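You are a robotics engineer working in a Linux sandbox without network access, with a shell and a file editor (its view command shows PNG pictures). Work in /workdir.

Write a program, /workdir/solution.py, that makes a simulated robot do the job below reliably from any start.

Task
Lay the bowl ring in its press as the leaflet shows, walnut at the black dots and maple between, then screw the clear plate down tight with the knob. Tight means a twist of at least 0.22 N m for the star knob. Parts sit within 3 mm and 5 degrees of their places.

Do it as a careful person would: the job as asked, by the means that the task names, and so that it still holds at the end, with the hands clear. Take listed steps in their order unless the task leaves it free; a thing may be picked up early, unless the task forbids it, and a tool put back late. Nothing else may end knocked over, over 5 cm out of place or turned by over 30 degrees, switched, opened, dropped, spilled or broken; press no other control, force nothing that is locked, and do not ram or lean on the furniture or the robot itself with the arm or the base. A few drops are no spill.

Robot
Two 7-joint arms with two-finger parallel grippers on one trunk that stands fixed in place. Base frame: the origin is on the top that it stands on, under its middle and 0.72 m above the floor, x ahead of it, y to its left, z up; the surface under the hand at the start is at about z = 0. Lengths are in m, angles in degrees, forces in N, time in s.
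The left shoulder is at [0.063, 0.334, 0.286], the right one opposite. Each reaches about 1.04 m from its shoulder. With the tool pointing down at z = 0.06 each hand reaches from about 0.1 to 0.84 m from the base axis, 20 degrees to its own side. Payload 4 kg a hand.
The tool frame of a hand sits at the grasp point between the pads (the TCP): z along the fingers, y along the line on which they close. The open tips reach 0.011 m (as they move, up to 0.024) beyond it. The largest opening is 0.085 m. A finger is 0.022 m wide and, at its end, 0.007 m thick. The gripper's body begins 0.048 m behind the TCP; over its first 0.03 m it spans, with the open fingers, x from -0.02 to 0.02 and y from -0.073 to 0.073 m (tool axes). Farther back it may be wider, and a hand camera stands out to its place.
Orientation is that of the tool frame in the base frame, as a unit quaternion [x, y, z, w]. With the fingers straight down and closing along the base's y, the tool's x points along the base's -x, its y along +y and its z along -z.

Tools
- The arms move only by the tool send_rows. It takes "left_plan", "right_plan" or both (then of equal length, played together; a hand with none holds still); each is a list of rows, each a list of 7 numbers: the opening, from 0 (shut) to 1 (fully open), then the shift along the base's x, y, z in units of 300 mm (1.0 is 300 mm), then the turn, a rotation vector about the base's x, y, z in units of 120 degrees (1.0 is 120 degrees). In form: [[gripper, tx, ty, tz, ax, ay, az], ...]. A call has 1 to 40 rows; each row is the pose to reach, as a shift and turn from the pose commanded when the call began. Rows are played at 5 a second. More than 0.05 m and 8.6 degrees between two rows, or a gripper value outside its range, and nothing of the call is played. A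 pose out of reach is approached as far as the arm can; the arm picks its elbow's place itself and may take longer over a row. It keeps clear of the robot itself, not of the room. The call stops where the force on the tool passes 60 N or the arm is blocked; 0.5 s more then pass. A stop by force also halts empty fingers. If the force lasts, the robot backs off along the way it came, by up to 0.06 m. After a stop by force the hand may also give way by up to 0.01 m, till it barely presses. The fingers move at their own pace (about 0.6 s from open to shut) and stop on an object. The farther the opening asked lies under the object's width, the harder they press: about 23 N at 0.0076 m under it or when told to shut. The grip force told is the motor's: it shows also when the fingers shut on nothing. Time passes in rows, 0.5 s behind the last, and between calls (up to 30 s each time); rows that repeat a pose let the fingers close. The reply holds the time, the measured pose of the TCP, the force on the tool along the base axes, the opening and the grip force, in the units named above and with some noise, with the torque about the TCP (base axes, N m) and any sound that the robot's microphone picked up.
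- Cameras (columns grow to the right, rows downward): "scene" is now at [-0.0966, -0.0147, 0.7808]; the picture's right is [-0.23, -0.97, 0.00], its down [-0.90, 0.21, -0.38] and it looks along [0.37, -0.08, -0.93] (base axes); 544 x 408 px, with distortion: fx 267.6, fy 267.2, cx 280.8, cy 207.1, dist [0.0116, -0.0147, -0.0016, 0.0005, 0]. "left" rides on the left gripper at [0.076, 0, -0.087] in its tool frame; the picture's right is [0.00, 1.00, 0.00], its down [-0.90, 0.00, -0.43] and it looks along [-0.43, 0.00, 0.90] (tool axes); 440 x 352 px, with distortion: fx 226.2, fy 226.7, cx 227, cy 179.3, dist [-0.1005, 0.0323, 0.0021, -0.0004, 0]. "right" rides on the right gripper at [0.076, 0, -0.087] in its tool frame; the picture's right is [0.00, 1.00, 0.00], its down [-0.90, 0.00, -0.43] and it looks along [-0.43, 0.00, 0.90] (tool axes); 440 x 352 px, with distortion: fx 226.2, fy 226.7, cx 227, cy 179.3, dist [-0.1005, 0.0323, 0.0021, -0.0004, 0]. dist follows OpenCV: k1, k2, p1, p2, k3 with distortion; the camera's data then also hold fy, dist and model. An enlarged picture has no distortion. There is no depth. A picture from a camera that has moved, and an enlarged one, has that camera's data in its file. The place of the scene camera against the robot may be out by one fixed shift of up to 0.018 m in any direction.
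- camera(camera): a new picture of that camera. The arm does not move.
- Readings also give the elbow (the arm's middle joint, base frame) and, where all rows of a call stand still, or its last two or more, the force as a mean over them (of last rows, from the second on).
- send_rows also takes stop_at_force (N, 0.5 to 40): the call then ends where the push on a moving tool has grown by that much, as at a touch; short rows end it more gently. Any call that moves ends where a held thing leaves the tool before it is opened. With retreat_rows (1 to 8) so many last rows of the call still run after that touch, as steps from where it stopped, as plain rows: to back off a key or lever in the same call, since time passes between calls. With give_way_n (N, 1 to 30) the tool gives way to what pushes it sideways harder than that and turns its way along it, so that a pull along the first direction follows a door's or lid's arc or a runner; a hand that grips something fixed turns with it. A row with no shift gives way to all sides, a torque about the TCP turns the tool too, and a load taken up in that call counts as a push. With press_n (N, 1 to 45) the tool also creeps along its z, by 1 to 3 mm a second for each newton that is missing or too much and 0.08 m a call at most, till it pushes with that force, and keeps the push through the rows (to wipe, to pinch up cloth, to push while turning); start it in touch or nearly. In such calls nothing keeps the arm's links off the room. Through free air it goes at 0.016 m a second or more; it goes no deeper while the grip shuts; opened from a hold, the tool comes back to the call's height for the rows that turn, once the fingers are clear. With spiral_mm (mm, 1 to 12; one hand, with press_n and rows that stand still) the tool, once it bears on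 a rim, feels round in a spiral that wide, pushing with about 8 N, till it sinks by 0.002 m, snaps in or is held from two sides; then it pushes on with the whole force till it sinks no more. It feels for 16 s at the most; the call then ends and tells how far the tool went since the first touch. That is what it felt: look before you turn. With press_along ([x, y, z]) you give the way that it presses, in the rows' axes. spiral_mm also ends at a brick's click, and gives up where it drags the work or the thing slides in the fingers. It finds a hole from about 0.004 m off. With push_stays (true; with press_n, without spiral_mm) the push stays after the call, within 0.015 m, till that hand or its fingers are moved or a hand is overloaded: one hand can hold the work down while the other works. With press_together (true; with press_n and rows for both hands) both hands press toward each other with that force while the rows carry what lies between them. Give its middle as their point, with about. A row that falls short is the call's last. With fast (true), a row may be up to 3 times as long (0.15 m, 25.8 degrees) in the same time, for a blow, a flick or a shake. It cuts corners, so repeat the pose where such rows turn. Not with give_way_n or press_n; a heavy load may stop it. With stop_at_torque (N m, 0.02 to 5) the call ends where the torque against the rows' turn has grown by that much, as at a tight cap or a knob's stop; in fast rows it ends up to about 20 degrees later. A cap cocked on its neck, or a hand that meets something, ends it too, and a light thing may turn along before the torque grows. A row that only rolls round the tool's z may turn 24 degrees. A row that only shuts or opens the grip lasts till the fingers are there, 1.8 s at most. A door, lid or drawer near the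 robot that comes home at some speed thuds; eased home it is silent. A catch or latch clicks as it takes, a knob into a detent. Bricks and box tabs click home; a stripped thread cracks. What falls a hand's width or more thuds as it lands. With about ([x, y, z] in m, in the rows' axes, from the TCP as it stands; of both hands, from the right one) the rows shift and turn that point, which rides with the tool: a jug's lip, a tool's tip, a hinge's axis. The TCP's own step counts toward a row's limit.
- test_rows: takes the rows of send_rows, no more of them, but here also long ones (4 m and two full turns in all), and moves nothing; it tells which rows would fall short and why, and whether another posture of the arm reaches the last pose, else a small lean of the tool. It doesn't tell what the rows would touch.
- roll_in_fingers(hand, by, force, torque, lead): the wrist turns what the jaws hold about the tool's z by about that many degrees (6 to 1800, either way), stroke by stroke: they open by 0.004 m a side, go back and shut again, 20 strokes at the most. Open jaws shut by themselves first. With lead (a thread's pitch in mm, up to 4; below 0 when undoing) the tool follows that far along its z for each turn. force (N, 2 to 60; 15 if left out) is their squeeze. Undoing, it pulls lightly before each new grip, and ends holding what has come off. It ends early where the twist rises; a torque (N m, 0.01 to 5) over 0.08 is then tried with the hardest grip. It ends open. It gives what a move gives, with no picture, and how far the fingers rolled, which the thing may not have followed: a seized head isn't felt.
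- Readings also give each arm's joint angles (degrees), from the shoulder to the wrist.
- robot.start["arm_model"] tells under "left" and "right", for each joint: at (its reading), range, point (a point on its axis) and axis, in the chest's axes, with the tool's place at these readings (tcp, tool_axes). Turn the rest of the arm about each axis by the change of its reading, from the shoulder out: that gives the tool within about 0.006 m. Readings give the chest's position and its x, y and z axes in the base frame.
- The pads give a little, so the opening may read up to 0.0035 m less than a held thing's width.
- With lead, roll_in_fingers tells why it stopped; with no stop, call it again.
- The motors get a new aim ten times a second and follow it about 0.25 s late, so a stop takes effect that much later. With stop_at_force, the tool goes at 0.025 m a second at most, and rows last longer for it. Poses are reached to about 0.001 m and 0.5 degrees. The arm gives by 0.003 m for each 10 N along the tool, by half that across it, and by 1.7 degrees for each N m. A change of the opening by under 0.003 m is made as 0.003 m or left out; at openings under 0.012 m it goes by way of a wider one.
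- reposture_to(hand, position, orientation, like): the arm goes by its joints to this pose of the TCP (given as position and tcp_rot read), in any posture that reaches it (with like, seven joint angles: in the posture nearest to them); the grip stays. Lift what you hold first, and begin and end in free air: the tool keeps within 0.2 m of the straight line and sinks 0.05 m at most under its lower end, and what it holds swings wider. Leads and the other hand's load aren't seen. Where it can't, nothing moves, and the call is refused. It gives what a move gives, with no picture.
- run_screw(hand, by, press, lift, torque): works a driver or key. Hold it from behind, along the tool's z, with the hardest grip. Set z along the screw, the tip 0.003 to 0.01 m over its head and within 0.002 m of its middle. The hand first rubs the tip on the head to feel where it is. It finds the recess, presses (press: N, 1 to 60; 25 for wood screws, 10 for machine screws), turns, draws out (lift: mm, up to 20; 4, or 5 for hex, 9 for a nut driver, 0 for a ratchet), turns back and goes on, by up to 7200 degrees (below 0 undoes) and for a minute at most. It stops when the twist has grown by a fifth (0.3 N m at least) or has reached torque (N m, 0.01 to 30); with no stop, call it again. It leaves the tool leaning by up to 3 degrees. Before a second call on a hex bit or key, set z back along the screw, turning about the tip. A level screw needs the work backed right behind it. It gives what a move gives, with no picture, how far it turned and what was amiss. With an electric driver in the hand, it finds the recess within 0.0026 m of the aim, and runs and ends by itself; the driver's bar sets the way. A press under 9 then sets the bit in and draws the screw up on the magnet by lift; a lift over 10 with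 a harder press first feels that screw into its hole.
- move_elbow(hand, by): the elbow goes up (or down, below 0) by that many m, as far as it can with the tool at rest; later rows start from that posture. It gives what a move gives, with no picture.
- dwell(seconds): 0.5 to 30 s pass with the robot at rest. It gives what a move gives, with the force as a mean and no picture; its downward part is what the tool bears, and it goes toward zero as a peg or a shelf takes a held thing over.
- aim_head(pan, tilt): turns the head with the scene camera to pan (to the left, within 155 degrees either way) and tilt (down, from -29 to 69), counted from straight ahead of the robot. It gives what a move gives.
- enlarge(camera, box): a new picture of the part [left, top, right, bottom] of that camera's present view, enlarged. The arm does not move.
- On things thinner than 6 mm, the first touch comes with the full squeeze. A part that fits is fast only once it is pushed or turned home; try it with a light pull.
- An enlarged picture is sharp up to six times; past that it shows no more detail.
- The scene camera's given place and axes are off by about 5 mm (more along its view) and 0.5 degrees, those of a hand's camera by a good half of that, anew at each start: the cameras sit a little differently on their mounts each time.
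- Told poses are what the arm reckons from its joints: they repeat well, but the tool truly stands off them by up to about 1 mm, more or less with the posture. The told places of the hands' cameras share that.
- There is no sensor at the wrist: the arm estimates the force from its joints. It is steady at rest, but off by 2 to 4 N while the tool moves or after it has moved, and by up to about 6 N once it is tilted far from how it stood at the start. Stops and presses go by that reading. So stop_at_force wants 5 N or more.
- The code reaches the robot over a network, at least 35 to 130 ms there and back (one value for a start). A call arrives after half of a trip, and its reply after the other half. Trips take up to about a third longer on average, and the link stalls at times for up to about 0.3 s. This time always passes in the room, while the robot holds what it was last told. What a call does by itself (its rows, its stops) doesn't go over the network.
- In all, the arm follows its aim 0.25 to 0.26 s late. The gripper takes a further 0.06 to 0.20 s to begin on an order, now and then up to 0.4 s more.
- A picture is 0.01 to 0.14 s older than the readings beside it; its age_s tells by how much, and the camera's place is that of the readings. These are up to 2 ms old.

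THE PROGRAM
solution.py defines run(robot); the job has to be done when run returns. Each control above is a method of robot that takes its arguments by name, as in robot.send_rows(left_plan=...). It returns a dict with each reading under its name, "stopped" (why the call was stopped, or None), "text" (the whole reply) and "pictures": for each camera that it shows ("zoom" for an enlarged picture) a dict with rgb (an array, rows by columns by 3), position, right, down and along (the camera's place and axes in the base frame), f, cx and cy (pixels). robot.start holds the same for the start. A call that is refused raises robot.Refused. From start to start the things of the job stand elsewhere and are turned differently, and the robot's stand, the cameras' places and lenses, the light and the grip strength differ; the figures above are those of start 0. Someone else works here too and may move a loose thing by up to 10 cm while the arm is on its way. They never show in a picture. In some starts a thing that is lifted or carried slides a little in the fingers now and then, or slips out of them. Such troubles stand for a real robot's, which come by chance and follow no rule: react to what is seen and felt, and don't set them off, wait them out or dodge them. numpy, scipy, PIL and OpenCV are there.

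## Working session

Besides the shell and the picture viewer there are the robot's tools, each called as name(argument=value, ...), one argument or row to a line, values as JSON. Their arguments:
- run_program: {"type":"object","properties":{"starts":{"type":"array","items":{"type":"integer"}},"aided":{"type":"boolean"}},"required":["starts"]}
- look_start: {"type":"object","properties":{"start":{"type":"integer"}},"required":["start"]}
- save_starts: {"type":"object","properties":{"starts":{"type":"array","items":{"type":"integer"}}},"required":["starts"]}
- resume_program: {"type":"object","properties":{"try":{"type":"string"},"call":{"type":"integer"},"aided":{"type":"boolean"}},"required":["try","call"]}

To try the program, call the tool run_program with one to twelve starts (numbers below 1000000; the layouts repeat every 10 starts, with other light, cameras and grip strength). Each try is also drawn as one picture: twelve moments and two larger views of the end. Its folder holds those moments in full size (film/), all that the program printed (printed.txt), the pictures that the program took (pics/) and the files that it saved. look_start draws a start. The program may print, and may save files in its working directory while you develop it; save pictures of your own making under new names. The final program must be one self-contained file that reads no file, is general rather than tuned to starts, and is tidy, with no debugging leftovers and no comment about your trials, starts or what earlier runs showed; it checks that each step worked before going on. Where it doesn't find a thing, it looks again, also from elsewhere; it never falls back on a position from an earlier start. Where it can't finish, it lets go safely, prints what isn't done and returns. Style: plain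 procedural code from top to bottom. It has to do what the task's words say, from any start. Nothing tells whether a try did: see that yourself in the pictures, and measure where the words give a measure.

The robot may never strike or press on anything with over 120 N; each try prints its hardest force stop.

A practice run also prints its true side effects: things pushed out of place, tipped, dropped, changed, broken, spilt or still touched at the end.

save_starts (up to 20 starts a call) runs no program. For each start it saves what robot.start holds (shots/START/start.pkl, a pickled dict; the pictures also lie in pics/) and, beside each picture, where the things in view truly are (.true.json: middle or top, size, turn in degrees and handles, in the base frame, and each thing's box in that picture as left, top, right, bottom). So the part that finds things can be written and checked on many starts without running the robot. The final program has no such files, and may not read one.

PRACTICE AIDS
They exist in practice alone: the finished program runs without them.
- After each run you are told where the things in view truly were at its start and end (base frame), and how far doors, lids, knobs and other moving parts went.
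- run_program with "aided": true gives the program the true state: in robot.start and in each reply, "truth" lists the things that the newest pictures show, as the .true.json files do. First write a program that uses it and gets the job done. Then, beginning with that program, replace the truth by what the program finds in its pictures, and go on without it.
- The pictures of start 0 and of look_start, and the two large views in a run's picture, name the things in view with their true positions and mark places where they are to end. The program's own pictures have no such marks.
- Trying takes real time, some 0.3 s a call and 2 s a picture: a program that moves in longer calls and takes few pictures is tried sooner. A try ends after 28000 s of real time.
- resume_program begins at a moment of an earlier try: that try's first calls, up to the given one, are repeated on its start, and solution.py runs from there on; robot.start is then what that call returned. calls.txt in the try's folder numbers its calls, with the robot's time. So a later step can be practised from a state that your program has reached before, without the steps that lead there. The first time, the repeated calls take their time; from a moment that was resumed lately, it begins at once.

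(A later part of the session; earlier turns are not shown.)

```bash
cd /workdir; cat src/d_see.py src/e_parts.py
```

```text
# ---------------------------------------------------------------- pictures

def project(picture, points):
    """Pixels at which points of the base frame show."""
    offset = np.asarray(points, float) - picture["position"]
    depth = np.maximum(offset @ picture["along"], 1e-3)
    x, y = offset @ picture["right"] / depth, offset @ picture["down"] / depth
    if "dist" in picture:
        k1, k2, p1, p2, k3 = picture["dist"]
        r2 = np.minimum(x * x + y * y, 2.5)
        gain = 1 + r2 * (k1 + r2 * (k2 + r2 * k3))
        x, y = (x * gain + 2 * p1 * x * y + p2 * (r2 + 2 * x * x),
                y * gain + 2 * p2 * x * y + p1 * (r2 + 2 * y * y))
    return np.stack([picture["f"] * x + picture["cx"],
                     picture.get("fy", picture["f"]) * y + picture["cy"]], -1)


def sample(image, pixels):
    """An image's values at a grid of pixels; NaN outside it."""
    pixels = np.clip(pixels, -9999, 9999).astype(np.float32)
    return cv2.remap(image.astype(np.float32), pixels[..., 0], pixels[..., 1], cv2.INTER_LINEAR,
                     borderValue=(np.nan,) * 4)


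def remounted(picture, error):
    """The picture with its camera shifted and turned by a mounting error, in its own axes."""
    axes = np.c_[picture["right"], picture["down"], picture["along"]]
    right, down, along = (axes @ Rotation.from_rotvec(error[3:]).as_matrix()).T
    return dict(picture, position=picture["position"] + axes @ error[:3],
                right=right, down=down, along=along)


def take_picture(job, camera, target=None, radius=None):
    """A whole picture, or one enlarged to show that radius around a target."""
    if target is None:
        picture = job.robot.camera(camera=camera)["pictures"][camera]
    else:
        lens = camera_now(job, camera)
        height, width = lens["rgb"].shape[:2]
        half = lens["f"] * radius / ((target - lens["position"]) @ lens["along"])
        half = np.minimum(half * np.array([width / height, 1]), [width / 2, height / 2])
        middle = np.clip(project(lens, target), half, np.array([width, height]) - half)
        box = np.clip(np.r_[middle - half, middle + half], 0, [width, height] * 2)
        picture = job.robot.enlarge(camera=camera, box=box.round().tolist())["pictures"]["zoom"]
    picture = remounted(picture, job.mount_error[camera])
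    if camera != "scene":
        picture["fingers"] = finger_mask(job, camera, picture)
    return picture


def finger_mask(job, hand, picture):
    """The pixels of a hand camera's picture that its own fingers cover."""
    half = job.reading[hand + "_width"] / 2
    tip = FINGER_TIP - 0.012 * (2 * half / FULL_OPENING) ** 3
    finger = [(half, tip), (half + 0.007, tip), (half + 0.02, tip - 0.03), (half + 0.03, -0.05),
              (half, tip - 0.04)]
    palm = finger[2:] + [(0, -0.05), (0, -0.04)]
    bodies = [np.array([[x, side * y, z] for y, z in outline for x in (-0.018, 0.012)])
              for side in (1, -1) for outline in (finger, palm)]
    return np.any([fill_outline(picture, placed(body, tool_pose(job, hand))) for body in bodies], 0)


def camera_now(job, camera):
    """The data of a camera as it stands, worked out from an earlier picture."""
    lens = job.lens[camera]
    if camera == "scene":
        return lens
    position, axes = tool_pose(job, camera)
    return dict(lens, position=position + axes @ lens["position"],
                **{key: axes @ lens[key] for key in ("right", "down", "along")})


def ground_grid(middle, half_x, half_y, cell):
    """A level grid of points; rows run along x, columns along y."""
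    x, y = np.meshgrid(np.arange(-half_x, half_x, cell), np.arange(-half_y, half_y, cell),
                       indexing="ij")
    return middle + np.stack([x, y, np.zeros_like(x)], -1)


def disc(size):
    return cv2.getStructuringElement(cv2.MORPH_ELLIPSE, (size, size))


def tints(rgb):
    """Red over blue, red over green and brightness, as logarithms."""
    red, green, blue = np.moveaxis(np.log(rgb.astype(np.float32) + 4), 2, 0)
    overexposed = rgb[..., 0] > 247
    red = np.where(overexposed, np.maximum(red, green + 0.8 * (green - blue)), red)
    return np.stack([red - blue, red - green, green], -1)


def tints_against_bench(picture):
    """The picture's tints less those of the blue bench top, which cancels the light's cast."""
    image = tints(picture["rgb"])
    pixels = image.reshape(-1, 3)
    pixels = pixels[pixels[:, 2] > np.percentile(pixels[:, 2], 20)]
    blue = pixels[pixels[:, 0] < np.percentile(pixels[:, 0], 4) + 0.17]
    return image - np.median(blue, axis=0)


def fill_outline(picture, points):
    """Mask of the pixels that a convex body covers."""
    mask = np.zeros(picture["rgb"].shape[:2], np.uint8)
    pixels = np.clip(project(picture, points), -3000, 3000)
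    return cv2.fillConvexPoly(mask, cv2.convexHull((pixels * 8).round().astype(np.int32)), 1,
                              shift=3) > 0


def prism(outline, *heights):
    return np.array([[x, y, z] for z in heights for x, y in outline])


def polygon(radius, corners, first=0.0):
    return [radius * level(first + 360 * k / corners)[:2] for k in range(corners)]


def placed(points, pose):
    return pose[0] + points @ pose[1].T


# ---------------------------------------------------------------- the room and the press

def strongest_line(points, length):
    """The line across the view, of at most that length, which most points lie on."""
    best = (0, None)
    for heading in np.arange(-30, 30.1, 1.0):
        ahead, aside = points @ level(heading), points @ level(heading + 90)
        for distance in np.unique((ahead / 0.004).round()) * 0.004:
            on = np.sort(aside[np.abs(ahead - distance) < 0.005])
            if len(on) > best[0]:
                counts = np.searchsorted(on, on + length) - np.arange(len(on))
                first = int(counts.argmax())
                if counts[first] > best[0]:
                    best = (counts[first], (heading, distance, on[first:first + counts[first]]))
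    if best[0] < 30:
        return None
    heading, distance, on = best[1]
    middle = distance * level(heading) + (on[0] + on[-1]) / 2 * level(heading + 90)
    return SimpleNamespace(middle=middle, normal=level(heading), half_width=length - np.ptp(on) / 2)


def find_room(picture):
    """The wall and the foot of the leaflet: where the blue bench top ends, away from the robot."""
    grid = ground_grid(np.array([0.65, 0, 0]), 0.4, 0.9, 0.005)
    view = sample(tints_against_bench(picture), project(picture, grid))
    blue = (view[..., 0] < 0.2) & (view[..., 2] > -0.8)
    ends = blue[:-11] & blue[2:-9] & blue[3:-8] & ~blue[4:-7] & ~blue[5:-6]
    white = (view[5:-6, :, 0] < 0.55) & (view[5:-6, :, 2] > 0.3)
    wood = view[11:, :, 0] > 0.65
    points = grid[2:-9]
    return strongest_line(points[ends & wood & ~white], 2.0), \
        strongest_line(points[ends & white], 2 * LEAFLET_HALF_WIDTH + 0.01)


def find_press(picture):
    """The middle of the press: a white hub and a white fence on a yellow board."""
    cell = 0.004
    grid = ground_grid(np.array([0.25, 0, FENCE_TOP]), 0.45, 0.7, cell)
    warm = np.nan_to_num(sample(tints_against_bench(picture), project(picture, grid))[..., 0])
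    radius = np.linalg.norm(ground_grid(np.zeros(3), 0.102, 0.102, cell) + [0.002, 0.002, 0], axis=2)
    bands = [cv2.filter2D(warm, -1, band / band.sum(), borderType=cv2.BORDER_CONSTANT)
             for band in (np.float32((radius > a) & (radius < b))
                          for a, b in ((0, 0.03), (0.042, 0.06), (0.069, 0.079), (0.087, 0.096)))]
    score = np.minimum(bands[1], bands[3]) - np.maximum(bands[0], bands[2])
    best = np.unravel_index(score.argmax(), score.shape)
    return grid[best] * [1, 1, 0] if score[best] > 0.15 else None


def find_dots(picture, middle):
    """The places of the four black dots on the fence, in their order; None if unseen."""
    cell = 0.0007
    grid = ground_grid(middle + up(FENCE_TOP), 0.12, 0.12, cell)
    view = sample(picture["rgb"].max(2), project(picture, grid))
    view = np.nan_to_num(view, nan=np.nanmedian(view))
    around = cv2.morphologyEx(view, cv2.MORPH_CLOSE, disc(19))
    dark = cv2.GaussianBlur(1 - view / np.maximum(around, 1), (0, 0), 3)
    peaks = (dark == cv2.dilate(dark, np.ones((15, 15)))) & (dark > 0.4)
    peaks &= np.abs(apart(grid, middle) - DOT_CIRCLE) < 0.04
    spots = []
    for row, column in np.argwhere(peaks):
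        window = np.s_[max(row - 9, 0):row + 10, max(column - 9, 0):column + 10]
        weight = np.clip((0.7 - view[window] / around[row, column]) / 0.3, 0, 1)
        if 0.5 < weight.sum() * cell ** 2 / (np.pi * DOT_RADIUS ** 2) < 1.6:
            spots.append(np.tensordot(weight, grid[window], 2) / weight.sum())
    for four in combinations(spots, 4):
        centre = np.mean(four, axis=0)
        four = np.array(sorted(four, key=lambda spot: heading_of(spot - centre)))
        headings = np.array([heading_of(spot - centre) for spot in four]) - 90 * np.arange(4)
        if np.ptp(headings) < 3 and np.allclose(np.linalg.norm(four - centre, axis=1),
                                                DOT_CIRCLE, atol=0.004):
            return four
    return None


# ---------------------------------------------------------------- the loose parts

def shape_of(kind):
    """The body of a part that the fingers take: a prism about the part's origin.

    A segment's x points at its long side. Depth is how far the finger tips go
    past the origin; the foot is what the part stands on.
    """
    if kind == "plate":
        return SimpleNamespace(outline=polygon(0.0177, 24), half=0.009, depth=0.005, radius=0.071,
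                               foot=prism(polygon(0.071, 12), -0.019), period=10)
    if kind == "knob":
        star = [(0.0201 + 0.0016 * np.cos(np.radians(6 * a))) * level(a)[:2]
                for a in range(0, 360, 10)]
        foot = np.vstack([prism(polygon(0.0087, 12), -0.0165), prism(polygon(0.0215, 12), -0.0065)])
        return SimpleNamespace(outline=star, half=0.0065, depth=0.008, radius=0.022, foot=foot,
                               period=60)
    trapezoid = [(0.014, -0.026), (0.014, 0.026), (-0.014, 0.0144), (-0.014, -0.0144)]
    return SimpleNamespace(outline=trapezoid, half=0.011, depth=0.001, radius=0.03,
                           foot=prism(trapezoid, -0.011), period=360)


def rest_height(kind, axes):
    """How high a part's origin is when it touches a level top, turned like that."""
    return -(np.vstack([corners_of(kind), shape_of(kind).foot]) @ axes[2]).min()


def corners_of(kind):
    shape = shape_of(kind)
    return prism(shape.outline, -shape.half, shape.half)


def press_pose(job):
    return job.press, turn("Z", job.press_heading)


def press_mask(job, picture):
    press = press_pose(job)
    board = prism(polygon(np.sqrt(2) * (BOARD_HALF + 0.001), 4, 45), 0, BOARD_TOP)
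    ring = prism(polygon(0.07, 8, 22.5), BOARD_TOP, BOARD_TOP + 0.022)
    return fill_outline(picture, placed(board, press)) | fill_outline(picture, placed(ring, press))


def redness(tint):
    return tint[..., 1] - 0.4 * tint[..., 0]


def glow(tint):
    """How unlike the bench and the robot a tint is; even under a sheen, walnut stays reddish."""
    return tint[..., 0] + np.clip(2.5 * (redness(tint) - 0.03), 0, 0.15)


def wood_of(tint):
    return "walnut" if redness(tint) - 0.04 * tint[2] > 0.045 else "maple"


def kind_of(tint):
    """The part that has these tints against the bench."""
    if redness(tint) > RED:
        return "knob"
    is_brass = tint[0] > 0.76 and tint[0] - 0.3 * tint[2] > 0.68
    return "plate" if is_brass and wood_of(tint) == "maple" else wood_of(tint)


def beyond_leaflet(job, points):
    """Which points lie over or under the leaflet."""
    offset = points - job.leaflet.middle
    return (offset @ job.leaflet.normal > 0) & (
        np.abs(offset @ np.cross(up(1), job.leaflet.normal)) < job.leaflet.half_width)


def spot_parts(job, picture):
    """The loose parts that a picture shows on the bench: rough place, likely kind, and light."""
    cell = 0.002
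    grid = ground_grid(np.array([0.25, 0, 0.014]), 0.55, 0.9, cell)
    pixels = project(picture, grid)
    view = cv2.GaussianBlur(sample(tints_against_bench(picture), pixels), (0, 0), 0.7)
    hidden = beyond_leaflet(job, grid) | ~(sample(press_mask(job, picture), pixels) < 0.5)
    hidden |= (grid - job.wall.middle) @ job.wall.normal > -0.02
    hidden |= np.abs((grid - job.press) @ np.cross(up(1), job.wall.normal)) > BENCH_HALF_WIDTH
    unseen = ~(sample(picture.get("fingers", picture["rgb"][..., 0] < 0), pixels) < 0.5)
    warm = (glow(view) > WARM) & (view[..., 2] > -1.5) & ~hidden & ~unseen
    solid = cv2.morphologyEx(np.uint8(warm), cv2.MORPH_OPEN, disc(7))
    count, labels, boxes, _ = cv2.connectedComponentsWithStats(solid)
    spots = []
    for label in range(1, count):
        left, top, wide, high, area = boxes[label]
        if not 3.5e-4 < area * cell ** 2 < 7e-3 or max(wide, high) * cell > 0.14:
            continue
        window = np.s_[max(top - 12, 0):top + high + 12, max(left - 12, 0):left + wide + 12]
        blob = np.uint8(labels[window] == label)
        if np.sum(cv2.dilate(blob, disc(3)) & unseen[window]) > 4:
            continue
        around = view[window][(cv2.dilate(blob, disc(21)) > cv2.dilate(blob, disc(7)))
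                              & ~hidden[window] & ~unseen[window]]
        bench = around[around[:, 0] < 0.2]
        on_bench = len(bench) > 0.25 * len(around)
        light = np.array([0, 0, 0.5 * np.median(bench[:, 2]) if on_bench else 0])
        points, colours = grid[window][blob > 0], view[window][blob > 0] - light
        lengthwise = np.linalg.svd(points - points.mean(0), full_matrices=False)[0][:, 0]
        pieces = max(1, round(area * cell ** 2 / 1.8e-3))
        for piece in np.array_split(np.argsort(lengthwise), pieces):
            tint = np.median(colours[piece], axis=0)
            kind = kind_of(tint)
            on_plate = kind in LIGHT_KINDS and np.mean(around[:, 0] < WARM) > 0.7
            if (on_bench or on_plate) and tint[2] > -1.1:
                spots.append(SimpleNamespace(kind=kind, position=points[piece].mean(0), light=light))
    return spots


def match_outline(job, picture, kind, near):
    """For each way of resting, the pose near a place whose outline best covers a part's tint."""
    cell, height = 0.001, 0.014
    grid = ground_grid(near * [1, 1, 0] + up(height), 0.06, 0.06, cell)
    pixels = project(picture, grid)
    view = sample(tints_against_bench(picture), pixels)
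    votes = np.clip((glow(view) - WARM + 0.08) / 0.1, -1, 1)
    votes[(redness(view) > RED) != (kind == "knob")] = -1
    votes[~(sample(press_mask(job, picture), pixels) < 0.5) | ~(view[..., 2] > -1.6)] = -0.1
    votes = np.nan_to_num(votes)
    eye, matches = picture["position"], []
    for rest in rests_of(kind):
        best = SimpleNamespace(score=-np.inf)
        origin = grid[60, 60] * [1, 1, 0] + up(rest_height(kind, rest))
        for heading in range(0, shape_of(kind).period if abs(rest[2, 2]) > 0.99 else 360, 10):
            pose = (origin, turn("Z", heading) @ rest)
            corners = placed(corners_of(kind), pose)
            flat = eye + (corners - eye) * (height - eye[2]) / (corners[:, 2:] - eye[2])
            outline = ((flat - grid[15, 15])[:, 1::-1] / cell * 8).round().astype(np.int32)
            body = cv2.fillConvexPoly(np.zeros((91, 91), np.float32), cv2.convexHull(outline), 1,
                                      shift=3)
            template = body - 0.5 * (cv2.dilate(body, disc(7)) - body)
            scores = cv2.matchTemplate(votes, template, cv2.TM_CCORR)
            row, column = np.unravel_index(scores.argmax(), scores.shape)
            if scores[row, column] > best.score:
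                best = SimpleNamespace(
                    kind=kind, score=scores[row, column], axes=pose[1],
                    position=origin + cell * np.array([row - 15, column - 15, 0]),
                    cover=np.mean(votes[row:row + 91, column:column + 91][body > 0] > 0))
        matches.append(best)
    return matches


def visible_edges(kind, pose, eye):
    """Points on the edges that show from the eye, and the edges' directions, in part axes."""
    shape, corners = shape_of(kind), corners_of(kind)
    eye, count = (eye - pose[0]) @ pose[1], len(shape.outline)
    after = (np.arange(count) + 1) % count
    normals = np.cross(corners[after] - corners[:count], up(1))
    facing = np.sum(normals * (eye - corners[:count]), axis=1) > 0
    edges = []
    for i, j in enumerate(after):
        if facing[i] or eye[2] < -shape.half:
            edges.append(corners[[i, j]])
        if facing[i] or eye[2] > shape.half:
            edges.append(corners[[count + i, count + j]])
        if facing[i] != facing[j] or (count == 4 and facing[i]):
            edges.append(corners[[j, count + j]])
    if kind == "plate":
        hole = prism(polygon(0.0043, 16), shape.half, shape.half)
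        edges += [hole[[i, i + 1]] for i in range(16)]
    points, directions = [], []
    for start, end in edges:
        pieces = 1 + int(np.linalg.norm(end - start) / 0.0025)
        points += [start + (k + 0.5) / pieces * (end - start) for k in range(pieces)]
        directions += [(end - start) / np.linalg.norm(end - start)] * pieces
    return np.array(points), np.array(directions)


def fit_edges(picture, kind, pose, slides, hinge, reach):
    """Slide a part along two directions and turn it about an axis till its edges fit the picture.

    Gives the pose and a measure of the fit between 0 and 1.
    """
    log = np.log(picture["rgb"].astype(np.float32) + 15)
    colours = np.stack([log.mean(2), 1.5 * (log[..., 0] - log[..., 2]),
                        2.5 * (log[..., 0] + log[..., 2] - 2 * log[..., 1]) / 2], -1)
    scale = picture["f"] / ((pose[0] - picture["position"]) @ picture["along"])
    step = min(0.001, reach / 3)
    while step > 0.00008:
        blur = max(0.9, 0.5 * step * scale)
        smooth = cv2.GaussianBlur(colours, (0, 0), blur)
        slope_v, slope_u = np.gradient(smooth * 2.5 * blur, axis=(0, 1))
        points, directions = visible_edges(kind, pose, picture["position"])
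        offsets = np.arange(-round(reach / step), round(reach / step) + 1) * step
        trials = np.stack(np.meshgrid(offsets, offsets, offsets), -1).reshape(-1, 3)
        positions = pose[0] + trials[:, :2] @ np.array(slides)
        all_axes = Rotation.from_rotvec(trials[:, 2:] / 0.028 * hinge).as_matrix() @ pose[1]
        pixels, ahead = (project(picture, positions[:, None] + p @ all_axes.transpose(0, 2, 1))
                         for p in (points, points + 0.001 * directions))
        along = ahead - pixels
        along /= np.linalg.norm(along, axis=2, keepdims=True) + 1e-9
        across = sample(slope_u, pixels) * along[..., 1:] - sample(slope_v, pixels) * along[..., :1]
        contrast = np.nan_to_num(np.linalg.norm(across, axis=2))
        scores = np.mean(contrast / (contrast + 0.2), axis=1)
        best = int(scores.argmax())
        pose, reach, step = (positions[best], all_axes[best]), 1.6 * step, 0.4 * step
    return pose, scores[best]


def rests_of(kind):
    """The ways in which a part can rest on a level top, the proper one first."""
    if kind in WOODS:
        return [np.eye(3)] + [turn("YZ", [90, -face]) for face in (0, 180, 112.5)]
    if kind == "knob":
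        return [np.eye(3), turn("Y", 180)] + [turn("YZ", [tilt, spin]) for tilt in (38, 90)
                                              for spin in (0, 20, 40)]
    return [np.eye(3)]


def knob_likeness(picture, pose):
    """How well the red star and the black collar, posed like that, agree with the picture."""
    rim = np.array(shape_of("knob").outline)
    lobes = [np.vstack([np.roll(rim, 3 - k, axis=0)[:7], [0, 0]]) for k in range(0, len(rim), 6)]
    star = np.any([fill_outline(picture, placed(prism(lobe, -0.0065, 0.0065), pose))
                   for lobe in lobes], axis=0)
    collar = fill_outline(picture, placed(prism(polygon(0.0087, 12), -0.0165, -0.0065), pose))
    if (picture["position"] - pose[0]) @ pose[1][:, 2] < -0.0065:
        star &= ~collar
    collar &= ~star
    image = tints_against_bench(picture)
    is_red = (redness(image) > RED) & fill_outline(picture, placed(2 * corners_of("knob"), pose))
    is_black = (image[..., 2] < -0.5) & ~is_red
    wrong = np.sum(star != is_red) + np.sum(collar & ~is_black) - 0.5 * np.sum(collar & is_black)
    return 1 - wrong / max(is_red.sum(), 1)


def is_level(part):
    return part.axes[2, 2] > 0.995


def locate_part(job, picture, spot):
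    """The kind and exact pose of a part that was spotted in a picture; None if no shape fits."""
    kinds = LIGHT_KINDS if spot.kind in LIGHT_KINDS else [spot.kind]
    matches = [match for kind in kinds for match in match_outline(job, picture, kind, spot.position)]
    enough = 0.8 * max(match.score for match in matches)
    matches = [match for match in matches if match.cover > 0.7 and match.score > enough]
    for part in matches:
        pose = (part.position, part.axes)
        pose, part.fit = fit_edges(picture, part.kind, pose, np.eye(3)[:2], up(1), 0.004)
        if part.kind == "knob":
            for hinge, reach in ((pose[1][:, 2], 0.005), (up(1), 0.002)):
                pose, part.fit = fit_edges(picture, "knob", pose, np.eye(3)[:2], hinge, reach)
            part.fit *= knob_likeness(picture, pose)
        part.position, part.axes = pose
        part.fit += 0.03 * is_level(part) - 0.05 * (part.kind != spot.kind)
    if not matches:
        return None
    part = max(matches, key=lambda match: match.fit)
    part.others = [(m.kind, round(float(m.fit), 2)) for m in matches if m is not part]
    image, pose = tints_against_bench(picture), (part.position, part.axes)
    core, own = (fill_outline(picture, placed(scale * corners_of(part.kind), pose))
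                 for scale in (0.8, 1.15))
    if not core.any():
        return None
    if part.kind in WOODS:
        part.kind = wood_of(np.median(image[core], axis=0) - spot.light)
    grid = ground_grid(part.position * [1, 1, 0] + up(BOARD_TOP), 0.06, 0.06, CLUTTER_CELL)
    pixels = project(picture, grid)
    view = sample(image, pixels)
    own |= picture.get("fingers", False)
    part.clutter = grid[(view[..., 0] > WARM) & (view[..., 2] > -1.1) & (sample(own, pixels) < 0.5)]
    return part
```

```bash
cd /workdir; cat src/f_scan.py src/f_survey.py
```

```text
# ---------------------------------------------------------------- the press in three dimensions

def slot_pose(job, slot):
    heading = job.press_heading + 45 * slot
    return job.press + SLOT_CIRCLE * level(heading) + up(BOARD_TOP + 0.011), turn("Z", heading)


def covered(points, outline, pose, margin=0.0):
    """Which points lie over an upright convex outline, widened by a margin."""
    corners = np.array(outline)
    sides = np.roll(corners, -1, axis=0) - corners
    normals = sides[:, ::-1] * [1, -1] / np.linalg.norm(sides, axis=1, keepdims=True)
    local = ((points - pose[0]) @ pose[1])[..., :2]
    return np.all(local @ normals.T < np.sum(corners * normals, axis=1) + margin, axis=-1)


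def known_heights(job, points):
    """How high the press, with what has been laid in it, stands over the points."""
    press, heights = press_pose(job), np.zeros(points.shape[:-1])
    for apothem, corners, height in ((BOARD_HALF, 4, BOARD_TOP), (0.078, 8, FENCE_TOP),
                                     (0.065, 8, BOARD_TOP), (0.0345, 8, 0.024)):
        outline = polygon(apothem / np.cos(np.pi / corners), corners, 180 / corners)
        heights[covered(points, outline, press)] = height
    for slot in job.laid:
        heights[covered(points, shape_of("maple").outline, slot_pose(job, slot), 0.0005)] = RING_TOP
    if job.plate_on:
        heights[covered(points, polygon(shape_of("plate").radius, 16), press)] = PLATE_TOP
        heights[covered(points, shape_of("plate").outline, press)] = BOSS_TOP
    heights[covered(points, polygon(0.0045, 8), press)] = ROD_TOP
    return heights


def view_all_round(job, middle):
    """Pictures of a place from as many sides as the main hand can take them."""
    hand, pictures = job.main, []
    park(job, OTHER[hand])
    set_opening(job, hand, FULL_OPENING)
    postures = []
    for heading in range(0, 360, 60):
        point = middle + 0.02 * level(heading - 90)
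        postures.append(posture_over(job, hand, point, 0.185, (0, 12), (heading, heading + 25)))
    postures = [q for q in postures if q is not None]
    postures.sort(key=lambda q: -q[6] * np.sign(job.reading[hand + "_joint angles"][6]))
    for q in postures:
        travel(job, hand, q)
        pictures.append(take_picture(job, hand, middle + up(0.03), SCAN_HALF))
    if len(pictures) < 3:
        raise Trouble("the press cannot be viewed from enough sides")
    return pictures


def compare_views(pictures, middle):
    """For each millimetre cube over a place: how much the views of it disagree, and its tints."""
    grid = ground_grid(middle, SCAN_HALF, SCAN_HALF, 0.001)
    images = []
    for picture in pictures:
        image = cv2.GaussianBlur(tints_against_bench(picture), (0, 0), 1)
        grain = image[..., 2] - cv2.GaussianBlur(image[..., 2], (0, 0), 4)
        images.append(np.dstack([image, 0.2 * np.tanh(grain / 0.05)]))
    discord, colours = [], []
    for height in np.arange(0, SCAN_HEIGHT, 0.001):
        views = np.array([sample(image, project(picture, grid + up(height)))
                          for image, picture in zip(images, pictures)])
        ranked, count = np.sort(views, axis=0), np.isfinite(views).sum(0, keepdims=True)
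        median = (np.take_along_axis(ranked, (count - 1) // 2, 0)
                  + np.take_along_axis(ranked, count // 2, 0))[0] / 2
        misfit = np.abs(views - median) @ np.float32([1, 0, 0.3, 1])
        discord.append(np.fmin(misfit, 0.15).mean(0))
        colours.append(np.nan_to_num(median[..., :3]).astype(np.float16))
    return SimpleNamespace(grid=grid, discord=np.array(discord), colours=np.array(colours),
                           views=list(zip(images, pictures)))


def slot_content(job, scan, slot):
    """The wood of the segment that sits fully down in a slot, or None.

    The views of what is in the slot show the same grain only at the height of its top.
    """
    core = scan.grid[covered(scan.grid, shape_of("maple").outline, slot_pose(job, slot), -0.003)]
    heights = np.arange(0.01, 0.07, 0.001)
    views = np.array([sample(image, project(picture, core + heights[:, None, None] * up(1)))
                      for image, picture in scan.views])
    grain = np.nan_to_num(views[..., 3])
    grain /= np.linalg.norm(grain, axis=2, keepdims=True) + 1e-9
    accord = (np.sum(grain.sum(0) ** 2, axis=1) / len(views) - 1) / (len(views) - 1)
    top = accord.argmax()
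    tint = np.nanmedian(views[:, top, :, :3], axis=(0, 1))
    print("   slot", slot, heights[top].round(3), accord[top].round(2), tint.round(2))
    return wood_of(tint) if abs(heights[top] - RING_TOP) < 0.0025 and accord[top] > 0.2 else None


def surface_of(kind):
    """Points about 3 mm apart on a part's surface, and their normals times their areas."""
    shape = shape_of(kind)
    flat = ground_grid(np.zeros(3), 0.03, 0.03, 0.003).reshape(-1, 3)
    flat = flat[covered(flat, shape.outline, (np.zeros(3), np.eye(3)))]
    patches = [(point + up(side * shape.half), up(side * 9e-6)) for point in flat for side in (1, -1)]
    rim = prism(shape.outline, 0)
    for start, end in zip(rim, np.roll(rim, -1, axis=0)):
        pieces = 1 + int(np.linalg.norm(end - start) / 0.004)
        for k, share in product(range(pieces), (-0.8, -0.4, 0, 0.4, 0.8)):
            patches.append((start + (k + 0.5) / pieces * (end - start) + up(share * shape.half),
                            np.cross(end - start, up(0.4 * shape.half)) / pieces))
    return np.array(patches).transpose(1, 0, 2)


def find_stray(job, scan, kind):
    """A part posed to explain where the views contradict the press as it is known, or None.

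    Random poses are bred: the best are kept and nudged, less in each round.
    """
    known = (known_heights(job, scan.grid) * 1000).round().astype(int)
    unexplained = gaussian_filter(np.take_along_axis(scan.discord, known[None], 0)[0], 2)
    gain = cv2.morphologyEx(unexplained, cv2.MORPH_OPEN, disc(13)) - scan.discord
    gain[(glow(scan.colours) < WARM) | ((redness(scan.colours) > RED) != (kind == "knob"))] = -0.03
    ignored = beyond_leaflet(job, scan.grid)
    for column in (*SHOULDER.values(), np.zeros(3)):
        ignored |= apart(scan.grid, column) < 0.06
    ignored |= sum(apart(scan.grid, place) < 0.035 for place in job.missed) > 2
    gain[:, ignored] = -0.03
    gain[np.arange(len(gain))[:, None, None] < known + 5] = -0.03
    points, areas = surface_of(kind)
    farthest = BOARD_HALF + shape_of(kind).radius / 2
    rough = gaussian_filter(gain, (1.5, 3, 3))
    seeds = job.random.choice(np.argwhere(rough >= np.percentile(rough, 99.8)), 6000)
    positions = scan.grid[seeds[:, 1], seeds[:, 2]]
    positions[:, 2] = 0.001 * seeds[:, 0] - shape_of(kind).half
    axes = Rotation.from_quat(job.random.normal(size=(len(seeds), 4))).as_matrix()
    for blur, spreads in ((2, (6, 5, 4, 4, 3, 3)), (1, (3, 2, 2, 1.5, 1.5, 1, 1, 0.7, 0.7, 0.5))):
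        volume = gaussian_filter(gain, blur)
        for spread in spreads:
            cells = positions[:, None] + points @ axes.transpose(0, 2, 1) - scan.grid[0, 0]
            x, y, z = (1000 * cells).round().astype(int).transpose(2, 0, 1)
            x, y = np.clip([x, y], 0, len(known) - 1)
            facing = 1e6 * np.maximum(axes[:, 2] @ areas.T, 0)
            scores = np.sum(volume[np.clip(z, 0, len(gain) - 1), x, y] * facing, axis=1)
            scores -= 0.1 * np.clip(known[x, y] - z - 1, 0, 5).sum(1)
            scores -= 100 * (np.abs(positions - job.press)[:, :2].max(1) > farthest)
            best = np.argsort(-scores)[:150]
            nudges = job.random.normal(0, 0.001 * spread, (1500, 6))
            nudges[:150] = 0
            positions = np.tile(positions[best], (10, 1)) + 0.6 * nudges[:, :3]
            axes = (Rotation.from_rotvec(nudges[:, 3:] / 0.025).as_matrix()
                    @ np.tile(axes[best], (10, 1, 1)))
    print("stray", kind, positions[0].round(3), axes[0][:, 2].round(2), round(scores.max(), 1))
    if scores.max() < STRAY_EVIDENCE[kind]:
        return None
    if kind in WOODS:
        top = (z[best[0]].clip(0, len(gain) - 1), x[best[0]], y[best[0]])
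        kind = wood_of(np.median(scan.colours[top][facing[best[0]] > 1].astype(float), axis=0))
    right_way_up = axes[0] @ turn("X", 180 * (axes[0][2, 2] < 0))
    return SimpleNamespace(kind=kind, position=positions[0], axes=right_way_up,
                           clutter=np.zeros((0, 3)))


# ---------------------------------------------------------------- getting to know the bench

def begin(robot):
    """The state that the steps share."""
    job = SimpleNamespace(robot=robot, reading=dict(robot.start), aim={}, opening={},
                          lens=dict(robot.start["pictures"]), load=np.zeros((0, 4)),
                          random=np.random.default_rng(0), press_heading=None, seen=[], doubtful=[],
                          held=None, laid=set(), plate_on=False, knob_on=False, in_doubt=False,
                          plate_astray=False, missed=[], failed_grasps=[], tight=False)
    job.bench, job.bare = ground_grid(np.array([0.25, 0, 0]), 0.3, 0.6, BENCH_CELL), False
    job.mount_error = {camera: np.zeros(6) for camera in job.lens}
    for hand in SIDE:
        job.aim[hand] = position, axes = tool_pose(job, hand)
        job.opening[hand] = FULL_OPENING
        lens = job.lens[hand]
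        job.lens[hand] = dict(lens, position=(lens["position"] - position) @ axes,
                              **{key: lens[key] @ axes for key in ("right", "down", "along")})
    return job


def survey(job):
    """Find the wall, the leaflet and the press, and choose the hand that works at the press."""
    for pan, tilt in ((None, None), (0, 62), (25, 62), (-25, 62), (0, 50)):
        if pan is not None:
            job.robot.aim_head(pan=pan, tilt=tilt)
            job.lens["scene"] = take_picture(job, "scene")
        job.wall, job.leaflet = find_room(job.lens["scene"])
        job.press = find_press(job.lens["scene"])
        if job.wall and job.leaflet and job.press is not None:
            job.main = "right" if job.press[1] > 0 else "left"
            return
    raise Trouble("the press and its leaflet are not in sight")


def dot_places(x, y, heading):
    return np.array([[x, y, FENCE_TOP] + DOT_CIRCLE * level(heading + 90 * k) for k in range(4)])


def calibrate(job):
    """View the dots from several sides to learn the press's pose and how the main camera sits."""
    hand, views = job.main, []
    park(job, OTHER[hand])
    postures = []
    for closing in range(0, 360, 30):
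        axes = tool_axes(level(closing))
        q = best_posture(job, hand, job.press + up(0.17) - 0.01 * axes[:, 0], axes)[0]
        if q is not None:
            postures.append(q)
    postures.sort(key=lambda q: -q[6] * np.sign(job.reading[hand + "_joint angles"][6]))
    for first in (1, 0, 2):
        for q in postures[first::3]:
            travel(job, hand, q)
            picture = take_picture(job, hand, job.press + up(FENCE_TOP), 0.12)
            dots = find_dots(picture, job.press)
            if dots is not None:
                views.append((picture, dots))
        if len(views) >= 3:
            break
    else:
        raise Trouble("the dots of the press are not in sight")

    def misfit(unknown):
        places = dot_places(*unknown[:3])
        errors = [unknown[3:6] / 0.006, unknown[6:] / 0.01]
        for picture, dots in views:
            nearest = np.linalg.norm(dots[:, None] - places, axis=2).argmin(1)
            errors.append(project(remounted(picture, unknown[3:]), places[nearest])
                          - project(picture, dots))
        return np.concatenate(errors, axis=None)

    dots = views[0][1]
    guess = [*dots.mean(0)[:2], wrap(heading_of(dots[0] - dots[2]), 90), *np.zeros(6)]
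    found = least_squares(misfit, guess, x_scale="jac", loss="soft_l1").x
    print("calibrated", len(views), found.round(5).tolist(), np.abs(misfit(found)).max().round(2))
    shift = np.array([*found[:2], 0]) - job.press
    job.press, job.press_heading = job.press + shift, found[2]
    job.mount_error[hand] = found[3:]
    job.mount_error["scene"][:3] = [shift @ job.lens["scene"][key]
                                    for key in ("right", "down", "along")]
    job.wall.middle, job.leaflet.middle = job.wall.middle + shift, job.leaflet.middle + shift


def scan_bench(job, camera):
    """Spot the loose parts in a whole picture, and note where the blue top shows bare."""
    picture = take_picture(job, camera)
    if camera == "scene":
        view = sample(tints_against_bench(picture), project(picture, job.bench))
        job.bare |= (view[..., 0] < 0.17) & (view[..., 2] > -0.9)
    return spot_parts(job, picture)


def look_at(job, camera, near):
    """The parts that a close picture shows around a place, the nearest first."""
    picture, parts = take_picture(job, camera, near, 0.09), []
    for spot in spot_parts(job, picture):
        part = locate_part(job, picture, spot) if apart(spot.position, near) < 0.035 else None
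        print("   look", camera, spot.kind, spot.position[:2].round(3), part and (part.kind, part.position.round(4), round(heading_of(part.axes[:, 0]) - 90, 1), part.axes[2].round(2), round(part.fit, 2), part.others))
        if part and part.fit > 0.45:
            parts.append(part)
    return sorted(parts, key=lambda part: apart(part.position, near))


def viewpoints(job):
    """Bring one camera after another to bear on the bench, and name it each time."""
    for hand in SIDE:
        park(job, hand)
    yield "scene"
    side = -SIDE[job.main]
    for height in (0.24, 0.16):
        for x, y in ((0.2, 0.52), (0.2, 0.3), (-0.05, 0.5), (0.42, 0.45), (0.0, 0.13), (0.35, 0.1),
                     (0.2, -0.1), (0.0, -0.13), (0.4, -0.25), (0.2, -0.45)):
            for hand in (OTHER[job.main], job.main):
                q = posture_over(job, hand, np.array([x, y * side, 0]), height)
                if q is not None:
                    park(job, OTHER[hand])
                    set_opening(job, hand, FULL_OPENING)
                    travel(job, hand, q)
                    yield hand
                    break


def remember(job, part):
    job.seen = [old for old in job.seen if apart(old.position, part.position) > 0.02] + [part]


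def find_part(job, kind):
    """A loose part of a kind: one seen earlier on, else the first that a search turns up.

    The scene camera is not believed about places where nothing could be taken before.
    """
    search = viewpoints(job)
    while not any(part.kind == kind for part in job.seen):
        camera = next(search, None)
        if camera is None:
            job.seen, job.doubtful, job.in_doubt = [], [], True
            raise Trouble(f"no loose {kind} is in sight")
        for spot in scan_bench(job, camera):
            known = [old.position for old in job.seen] + (job.doubtful if camera == "scene" else [])
            if all(apart(place, spot.position) > 0.015 for place in known):
                for part in look_at(job, camera, spot.position):
                    remember(job, part)
    distances = [apart(part.position, job.press) if part.kind == kind else np.inf
                 for part in job.seen]
    return job.seen.pop(int(np.argmin(distances)))
```

```bash
cd /workdir; cat src/g_fetch.py src/h_lay.py
```

```text
# ---------------------------------------------------------------- fetching a part

def grips_of(part):
    """Directions along which the jaws can close, the widths met, and how poor each grip is."""
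    x, y, z = part.axes.T
    if part.kind in WOODS:
        grips = [(x, 0.028, 0), (y, 0.052, 3), (z, 0.022, 0)]
    else:
        width = KNOB_WIDTH if part.kind == "knob" else 0.036
        grips = [(part.axes @ level(a), width, 0) for a in range(0, 180, 15)]
    return [(sign * closing, width, flaw) for closing, width, flaw in grips for sign in (1, -1)
            if abs(closing[2]) < 0.65]


def fit_grasp(job, grasp):
    """Work out the tool's pose, shifted or raised to keep the fingers clear, and its drawback.

    Fingers that are to lean in the press grip higher up, to pass the fence and the neighbours.
    From end to end a segment is taken by its corners, as the slanted faces would slip away.
    """
    part, closing, width = grasp.part, grasp.closing, grasp.width
    axes, aside = tool_axes(closing, grasp.pitch), np.cross(closing, up(1))
    slant = axes[:, 2] * [1, 1, 0] * grasp.direct
    by_corners = part.kind in WOODS and abs(closing @ part.axes[:, 1]) > 0.9
    reach = 0.012 if part.kind in WOODS and not by_corners else 0.005
    shifts = np.array(list(product(np.linspace(-reach, reach, 5), (-0.0045, 0, 0.0045))))
    positions = (part.position - (FINGER_TIP - shape_of(part.kind).depth) * axes[:, 2]
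                 + 0.006 * slant + up(0.008 * np.linalg.norm(slant))
                 + 0.013 * by_corners * part.axes[:, 0] + shifts @ np.array([aside, closing]))
    fingers = np.array([[x, side * (width / 2 + FINGER_PLAY + out), FINGER_TIP - back]
                        for x in np.linspace(-0.011, 0.011, 5) for side in (1, -1)
                        for out, back in ((0, 0), (0.004, 0), (0.008, 0), (0.013, 0.014),
                                          (0.02, 0.03))])
    fingers = positions[:, None] + fingers @ axes.T
    rises = np.maximum(known_heights(job, fingers) + 0.0015 - fingers[..., 2], 0).max(1)
    if part.kind == "plate":
        rises = np.maximum(rises, 0.011 * np.linalg.norm(np.cross(axes[:, 2], part.axes[:, 2])))
    offsets = np.abs((part.clutter - part.position) @ np.c_[aside, closing] - shifts[:, None])
    in_the_way = np.all(np.abs(offsets - [0, width / 2 + 0.01]) < [0.012, 0.006], axis=2)
    crowding = in_the_way.sum(1) * CLUTTER_CELL ** 2 / (0.024 * 0.012)
    drawbacks = 800 * rises + 8 * np.sqrt(crowding) + np.abs(shifts) @ [200, 300]
    best = drawbacks.argmin()
    grasp.tool, grasp.drawback = (positions[best] + up(rises[best]), axes), drawbacks[best]
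    grasp.direct &= rises[best] < 0.002 and shifts[best, 0] == 0


def lies_plainly(job, part):
    """Whether a part stands upright on the bench, and not on the edge of the press."""
    foot = placed(shape_of(part.kind).foot, (part.position, part.axes))
    return is_level(part) and foot[:, 2].min() < 0.002 and not covered(
        foot, polygon(np.sqrt(2) * BOARD_HALF, 4, 45), press_pose(job), -0.003).any()


def seating_pose(job, slot, part, tool):
    """The tool's pose when a segment that it holds like that sits in a slot."""
    place, seated = slot_pose(job, slot)
    change = seated @ part.axes.T
    return place + change @ (tool[0] - part.position), change @ tool[1]


def posture_over_slot(job, slot, position, axes):
    """The best posture from which the tool can come down on the fence and into a slot."""
    beside = position + OVER_FENCE * slot_pose(job, slot)[1][:, 0]
    return best_posture(job, job.main, [beside * [1, 1, 0] + up(HOVER), beside], axes)


def least_lean(job, slot):
    """How far the hand has to lean along the ring to get past the robot's own body to a slot."""
    place, seated = slot_pose(job, slot)
    for lean, sign, side in product(PITCHES, (1, -1), (1, -1)):
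        axes = tool_axes(sign * seated[:, 0], side * lean)
        if posture_over_slot(job, slot, place - FINGER_TIP * axes[:, 2], axes)[0] is not None:
            return lean
    raise Trouble("a place in the press is out of reach")


def plan_grasp(job, part, slot=None):
    """The cheapest grasp of a part. A direct one lets the main hand take it to its place."""
    best, lean = SimpleNamespace(cost=np.inf), 0 if slot is None else least_lean(job, slot)
    for pitch, hand, (closing, width, flaw) in product(
            sorted({*PITCHES, -lean}, key=abs), (job.main, OTHER[job.main]), grips_of(part)):
        cost = abs(pitch) / 10 + flaw + 6 * abs(closing[2]) + 0.5 * job.random.random()
        if cost + 7 * (hand != job.main) >= best.cost:
            continue
        direct = hand == job.main and abs(pitch) == lean and not flaw and lies_plainly(job, part)
        grasp = SimpleNamespace(part=part, hand=hand, closing=closing, width=width, pitch=pitch,
                                direct=direct)
        fit_grasp(job, grasp)
        (position, axes), end = grasp.tool, None
        if grasp.direct and slot is not None:
            end, strain = posture_over_slot(job, slot, *seating_pose(job, slot, part, grasp.tool))
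            grasp.direct = end is not None
            cost += strain if grasp.direct else 0
        cost += grasp.drawback + (6 + lean / 4) * (not grasp.direct) + (hand != job.main)
        cost += 5 * sum(apart(position, old) < 0.02 and np.trace(axes.T @ old_axes) > 2.85
                        for old, old_axes in job.failed_grasps)
        if cost >= best.cost or grasp.drawback > 25:
            continue
        hover = position + (max(0.07, HOVER - position[2]) / axes[2, 2]) * axes[:, 2]
        grasp.posture, strain = best_posture(job, hand, [hover, position], axes)
        grasp.cost = cost + strain
        if end is not None and grasp.posture is not None:
            grasp.cost += np.abs(end - grasp.posture).max() / 150
        best = min(best, grasp, key=lambda option: option.cost)
    if np.isinf(best.cost):
        job.doubtful.append(part.position)
        raise Trouble(f"the {part.kind} lies out of reach")
    print("grasp", part.kind, best.hand, best.pitch, best.closing.round(2), best.width, best.direct, round(best.drawback, 1), round(best.cost, 1))
    return best


def holds(job):
    hand = job.held.hand
    return job.reading[hand + "_grip_force"] > 8 and job.reading[hand + "_width"] > SHUT + 0.003


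def look_again(job, grasp):
    """From over a part, see exactly how it lies, and fit the grasp to that."""
    old = grasp.part
    parts = look_at(job, grasp.hand, old.position)
    for part in parts:
        remember(job, part)
    if not parts:
        job.doubtful.append(old.position)
        raise Trouble(f"the {old.kind} is no longer there")
    part = parts[0]
    closings = [closing for closing, width, _ in grips_of(part) if width == grasp.width]
    closing = max(closings, key=lambda closing: closing @ grasp.closing, default=np.zeros(3))
    if (part.kind != old.kind or closing @ grasp.closing < 0.8
            or abs(part.axes[:, 2] @ old.axes[:, 2]) < 0.9 or is_level(part) != is_level(old)):
        raise Trouble(f"the {old.kind} lies differently now")
    bearable = grasp.drawback + 3
    grasp.part, grasp.closing = part, closing
    grasp.direct &= lies_plainly(job, part)
    fit_grasp(job, grasp)
    if grasp.drawback > bearable:
        raise Trouble(f"the {old.kind} needs another grip")
    job.seen = [other for other in job.seen if other is not part]


def comes_free(job):
    """Pull lightly at the held part; gives whether it rises."""
    hand = job.held.hand
    before = job.reading[hand + "_position"][2]
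    move(job, hand, job.aim[hand][0] + up(0.012), rest=2, stop_at_force=14)
    return job.reading[hand + "_position"][2] > before + 0.004


def lift(job):
    """Raise the held part clear of the press. One that is stuck is left where it is."""
    hand, part, (position, _) = job.held.hand, job.held.part, job.held.tool
    foot = placed(shape_of(part.kind).foot, (part.position, part.axes))
    height = max(HOVER, CARRY + position[2] - foot[:, 2].min())
    if job.aim[hand][0][2] < height - 0.012 and not comes_free(job):
        job.knob_on |= part.kind == "knob" and job.plate_on
        let_go(job)
        raise Trouble(f"the {part.kind} is stuck")
    move(job, hand, job.aim[hand][0] + up(max(0, height - job.aim[hand][0][2])))
    if not holds(job):
        raise Trouble(f"the {part.kind} did not come along")


def take(job, grasp, look=True):
    """Go over a part, grip it and lift it."""
    hand = grasp.hand
    job.failed_grasps.append(grasp.tool)
    park(job, OTHER[hand])
    set_opening(job, hand, grasp.width + 2 * FINGER_PLAY)
    travel(job, hand, grasp.posture)
    if look:
        look_again(job, grasp)
    part, (position, axes) = grasp.part, grasp.tool
    move(job, hand, position - (0.026 if look else 0.05) * axes[:, 2], axes)
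    if move(job, hand, position, stop_at_force=8)["stopped"]:
        grasp.direct &= np.linalg.norm(position - job.aim[hand][0]) < 0.002
        move(job, hand, job.aim[hand][0] - 0.001 * axes[:, 2])
    job.held, grasp.tool = grasp, job.aim[hand]
    position = grasp.tool[0]
    grasp.direct &= abs(set_opening(job, hand, SHUT) - grasp.width + 0.001) < 0.003
    if not holds(job):
        let_go(job)
        raise Trouble(f"the {part.kind} was not between the fingers")
    part.position = part.position - (part.position - position) @ axes[:, 1] * axes[:, 1]
    foot = placed(shape_of(part.kind).foot, (part.position, part.axes))
    job.load = np.c_[(foot - position) @ axes, np.full(len(foot), 0.01)]
    lift(job)
    job.failed_grasps.clear()


def back_off(job, hand):
    """Draw the fingers back along their length to a safe height."""
    position, axes = job.aim[hand]
    if position[2] < HOVER - 0.005:
        move(job, hand, position + (HOVER - position[2]) * axes[:, 2] / axes[2, 2])


def let_go(job, gap=0.012):
    hand = job.held.hand
    job.held, job.load = None, np.zeros((0, 4))
    set_opening(job, hand, min(job.reading[hand + "_width"] + gap, FULL_OPENING))
    back_off(job, hand)


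def free_places(job, part):
    """Bare places on the bench that suit the main hand, the nearest to a part first."""
    spots, grid = scan_bench(job, "scene"), job.bench
    bare = job.bare & (np.abs(grid - job.press).max(2) > BOARD_HALF) & (grid[..., 0] > 0.05)
    for other in spots + job.seen:
        bare &= apart(grid, other.position) > shape_of(other.kind).radius
    bare = cv2.morphologyEx(np.uint8(bare), cv2.MORPH_CLOSE, disc(3))
    room = cv2.distanceTransform(np.pad(bare, 1), cv2.DIST_L2, 5)[1:-1, 1:-1] * BENCH_CELL
    reach = apart(grid, SHOULDER[job.main])
    good = (room > shape_of(part.kind).radius + 0.025) & (reach > 0.3) & (reach < 0.68)
    places = grid[::4, ::4][good[::4, ::4]]
    return places[np.argsort(np.linalg.norm(places - part.position, axis=1))]


def rightings(grasp):
    """Turns that level the held part as far as the tool can lean, the fullest first."""
    top, tool = grasp.part.axes[:, 2], grasp.tool[1]
    tops = [top, -top] if grasp.part.kind in WOODS else [top]
    turns = []
    for top, share in product(tops, np.linspace(1, 0, 19)):
        hinge = np.cross(top, up(1)) if abs(top[2]) < 0.99 else tool[:, 1]
        angle = np.arccos(np.clip(top[2], -1, 1))
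        change = Rotation.from_rotvec(share * angle * hinge / np.linalg.norm(hinge)).as_matrix()
        if (change @ tool)[2, 2] < -level(56)[0]:
            turns.append(((1 - share) * angle, change))
    turns.sort(key=lambda option: option[0])
    return [change for _, change in turns[:2] + turns[4::4]]


def plan_set_down(job):
    """A bare place for the held part: the arm's posture over it, the tool's pose, the part there."""
    hand, part, (tool_position, tool) = job.held.hand, job.held.part, job.held.tool
    places = free_places(job, part)
    for righting in rightings(job.held):
        best = (np.inf,)
        for place in places[:30].tolist() + places[30::4].tolist():
            distance = 10 * np.linalg.norm(place - part.position)
            if distance > best[0]:
                break
            for heading in range(0, 360, 40):
                change = turn("Z", heading) @ righting
                there = SimpleNamespace(kind=part.kind, axes=change @ part.axes, clutter=part.clutter[:0])
                there.position = place + up(rest_height(part.kind, there.axes))
                position = there.position + change @ (tool_position - part.position)
                q, strain = best_posture(job, hand, [position + up(CARRY), position], change @ tool)
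                cost = distance + strain + 0.5 * job.random.random()
                if cost < best[0]:
                    best = (cost, q, position, there)
        if np.isfinite(best[0]):
            return best[1:]
    raise Trouble(f"there is no room to put the {part.kind} down")


def set_aside(job):
    """Put the held part down where the main hand can take it well."""
    hand = job.held.hand
    q, position, part = plan_set_down(job)
    print("   set aside at", part.position.round(3), part.axes[2].round(2))
    travel(job, hand, q)
    move(job, hand, position + up(0.02))
    move(job, hand, position - up(0.008), stop_at_force=6)
    let_go(job, 0.012 if is_level(part) else 0.024)
    if is_level(part):
        remember(job, part)


def fetch(job, kind, slot=None):
    """Get a part of a kind into the main hand, held upright."""
    for _ in range(4):
        grasp = plan_grasp(job, find_part(job, kind), slot)
        take(job, grasp)
        if grasp.direct:
            return
        set_aside(job)
    raise Trouble(f"no good grip on the {kind} was found")


# ---------------------------------------------------------------- laying the ring

def lower(job, place, height):
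    """Go down over a place till the held part bears on something; gives the tool's height."""
    move(job, job.main, place * [1, 1, 0] + up(height), stop_at_force=8)
    return job.reading[job.main + "_position"][2]


def wiggle(job, seated, size):
    """Press lightly and circle ever less widely, so that a segment slips off the chamfers."""
    position, axes = job.aim[job.main]
    angles = np.radians(np.arange(1, 21) * 45)[:, None]
    sizes = size * np.clip(np.linspace(1.8, 0, 20), 0, 1)[:, None]
    shifts = sizes * (np.sin(angles) * seated[:, 1] + 0.6 * np.cos(angles) * seated[:, 0])
    play(job, job.main, shifts, np.zeros_like(shifts), press_n=8, press_along=[0, 0, -1])
    height = job.reading[job.main + "_position"][2]
    job.aim[job.main] = (position * [1, 1, 0] + up(height - 0.002), axes)
    return height


def lay_segment(job, slot):
    """Rest a segment on the fence, where the gap is wider, slide it inward and seat it."""
    kind, hand = WOODS[slot % 2], job.main
    fetch(job, kind, slot)
    seated = slot_pose(job, slot)[1]
    seat, axes = seating_pose(job, slot, job.held.part, job.held.tool)
    beside = seat + OVER_FENCE * seated[:, 0]
    travel(job, hand, posture_over_slot(job, slot, seat, axes)[0])
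    move(job, hand, beside + up(0.033), axes)
    on_fence = lower(job, beside, seat[2] + 0.001)
    print("   fence", round(on_fence - seat[2], 4))
    if not 0.003 < on_fence - seat[2] < 0.017:
        raise Trouble(f"the {kind} did not come down on the fence")
    move(job, hand, seat * [1, 1, 0] + up(on_fence + 0.001))
    print("   first", round(on_fence - lower(job, seat, on_fence - 0.012), 4))
    for size in (0.0015, 0.003):
        depth = on_fence - wiggle(job, seated, size)
        print("   depth", round(depth, 4))
        if depth > FENCE_TOP - BOARD_TOP - 0.002:
            break
    else:
        raise Trouble(f"the {kind} did not go into its place")
    move(job, hand, job.aim[hand][0] + up(0.002))
    let_go(job, 0.006)
    job.laid.add(slot)


def inspect_press(job):
    """See what sits right in the press, and take off a part that lies astray on it."""
    scan = compare_views(view_all_round(job, job.press), job.press)
    stray = find_stray(job, scan, "plate") if job.plate_astray else None
    job.plate_astray = stray is not None
    if stray is None and not job.plate_on:
        job.laid = {slot for slot in range(8) if slot_content(job, scan, slot) == WOODS[slot % 2]}
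    if stray is None and (job.plate_on or len(job.laid) < 8):
        stray = find_stray(job, scan, "knob" if job.plate_on else "maple")
    if job.plate_astray and apart(stray.position, job.press) < 0.004:
        travel(job, job.main, over_rod(job, HOVER))
        if is_down(job, "plate"):
            stray, job.plate_on, job.plate_astray = None, True, False
    job.in_doubt = stray is not None
    if job.in_doubt:
        job.missed.append(stray.position)
        take(job, plan_grasp(job, stray), look=False)
        job.missed.clear()
        set_aside(job)
        raise Trouble(f"the {stray.kind} lay astray on the press")
```

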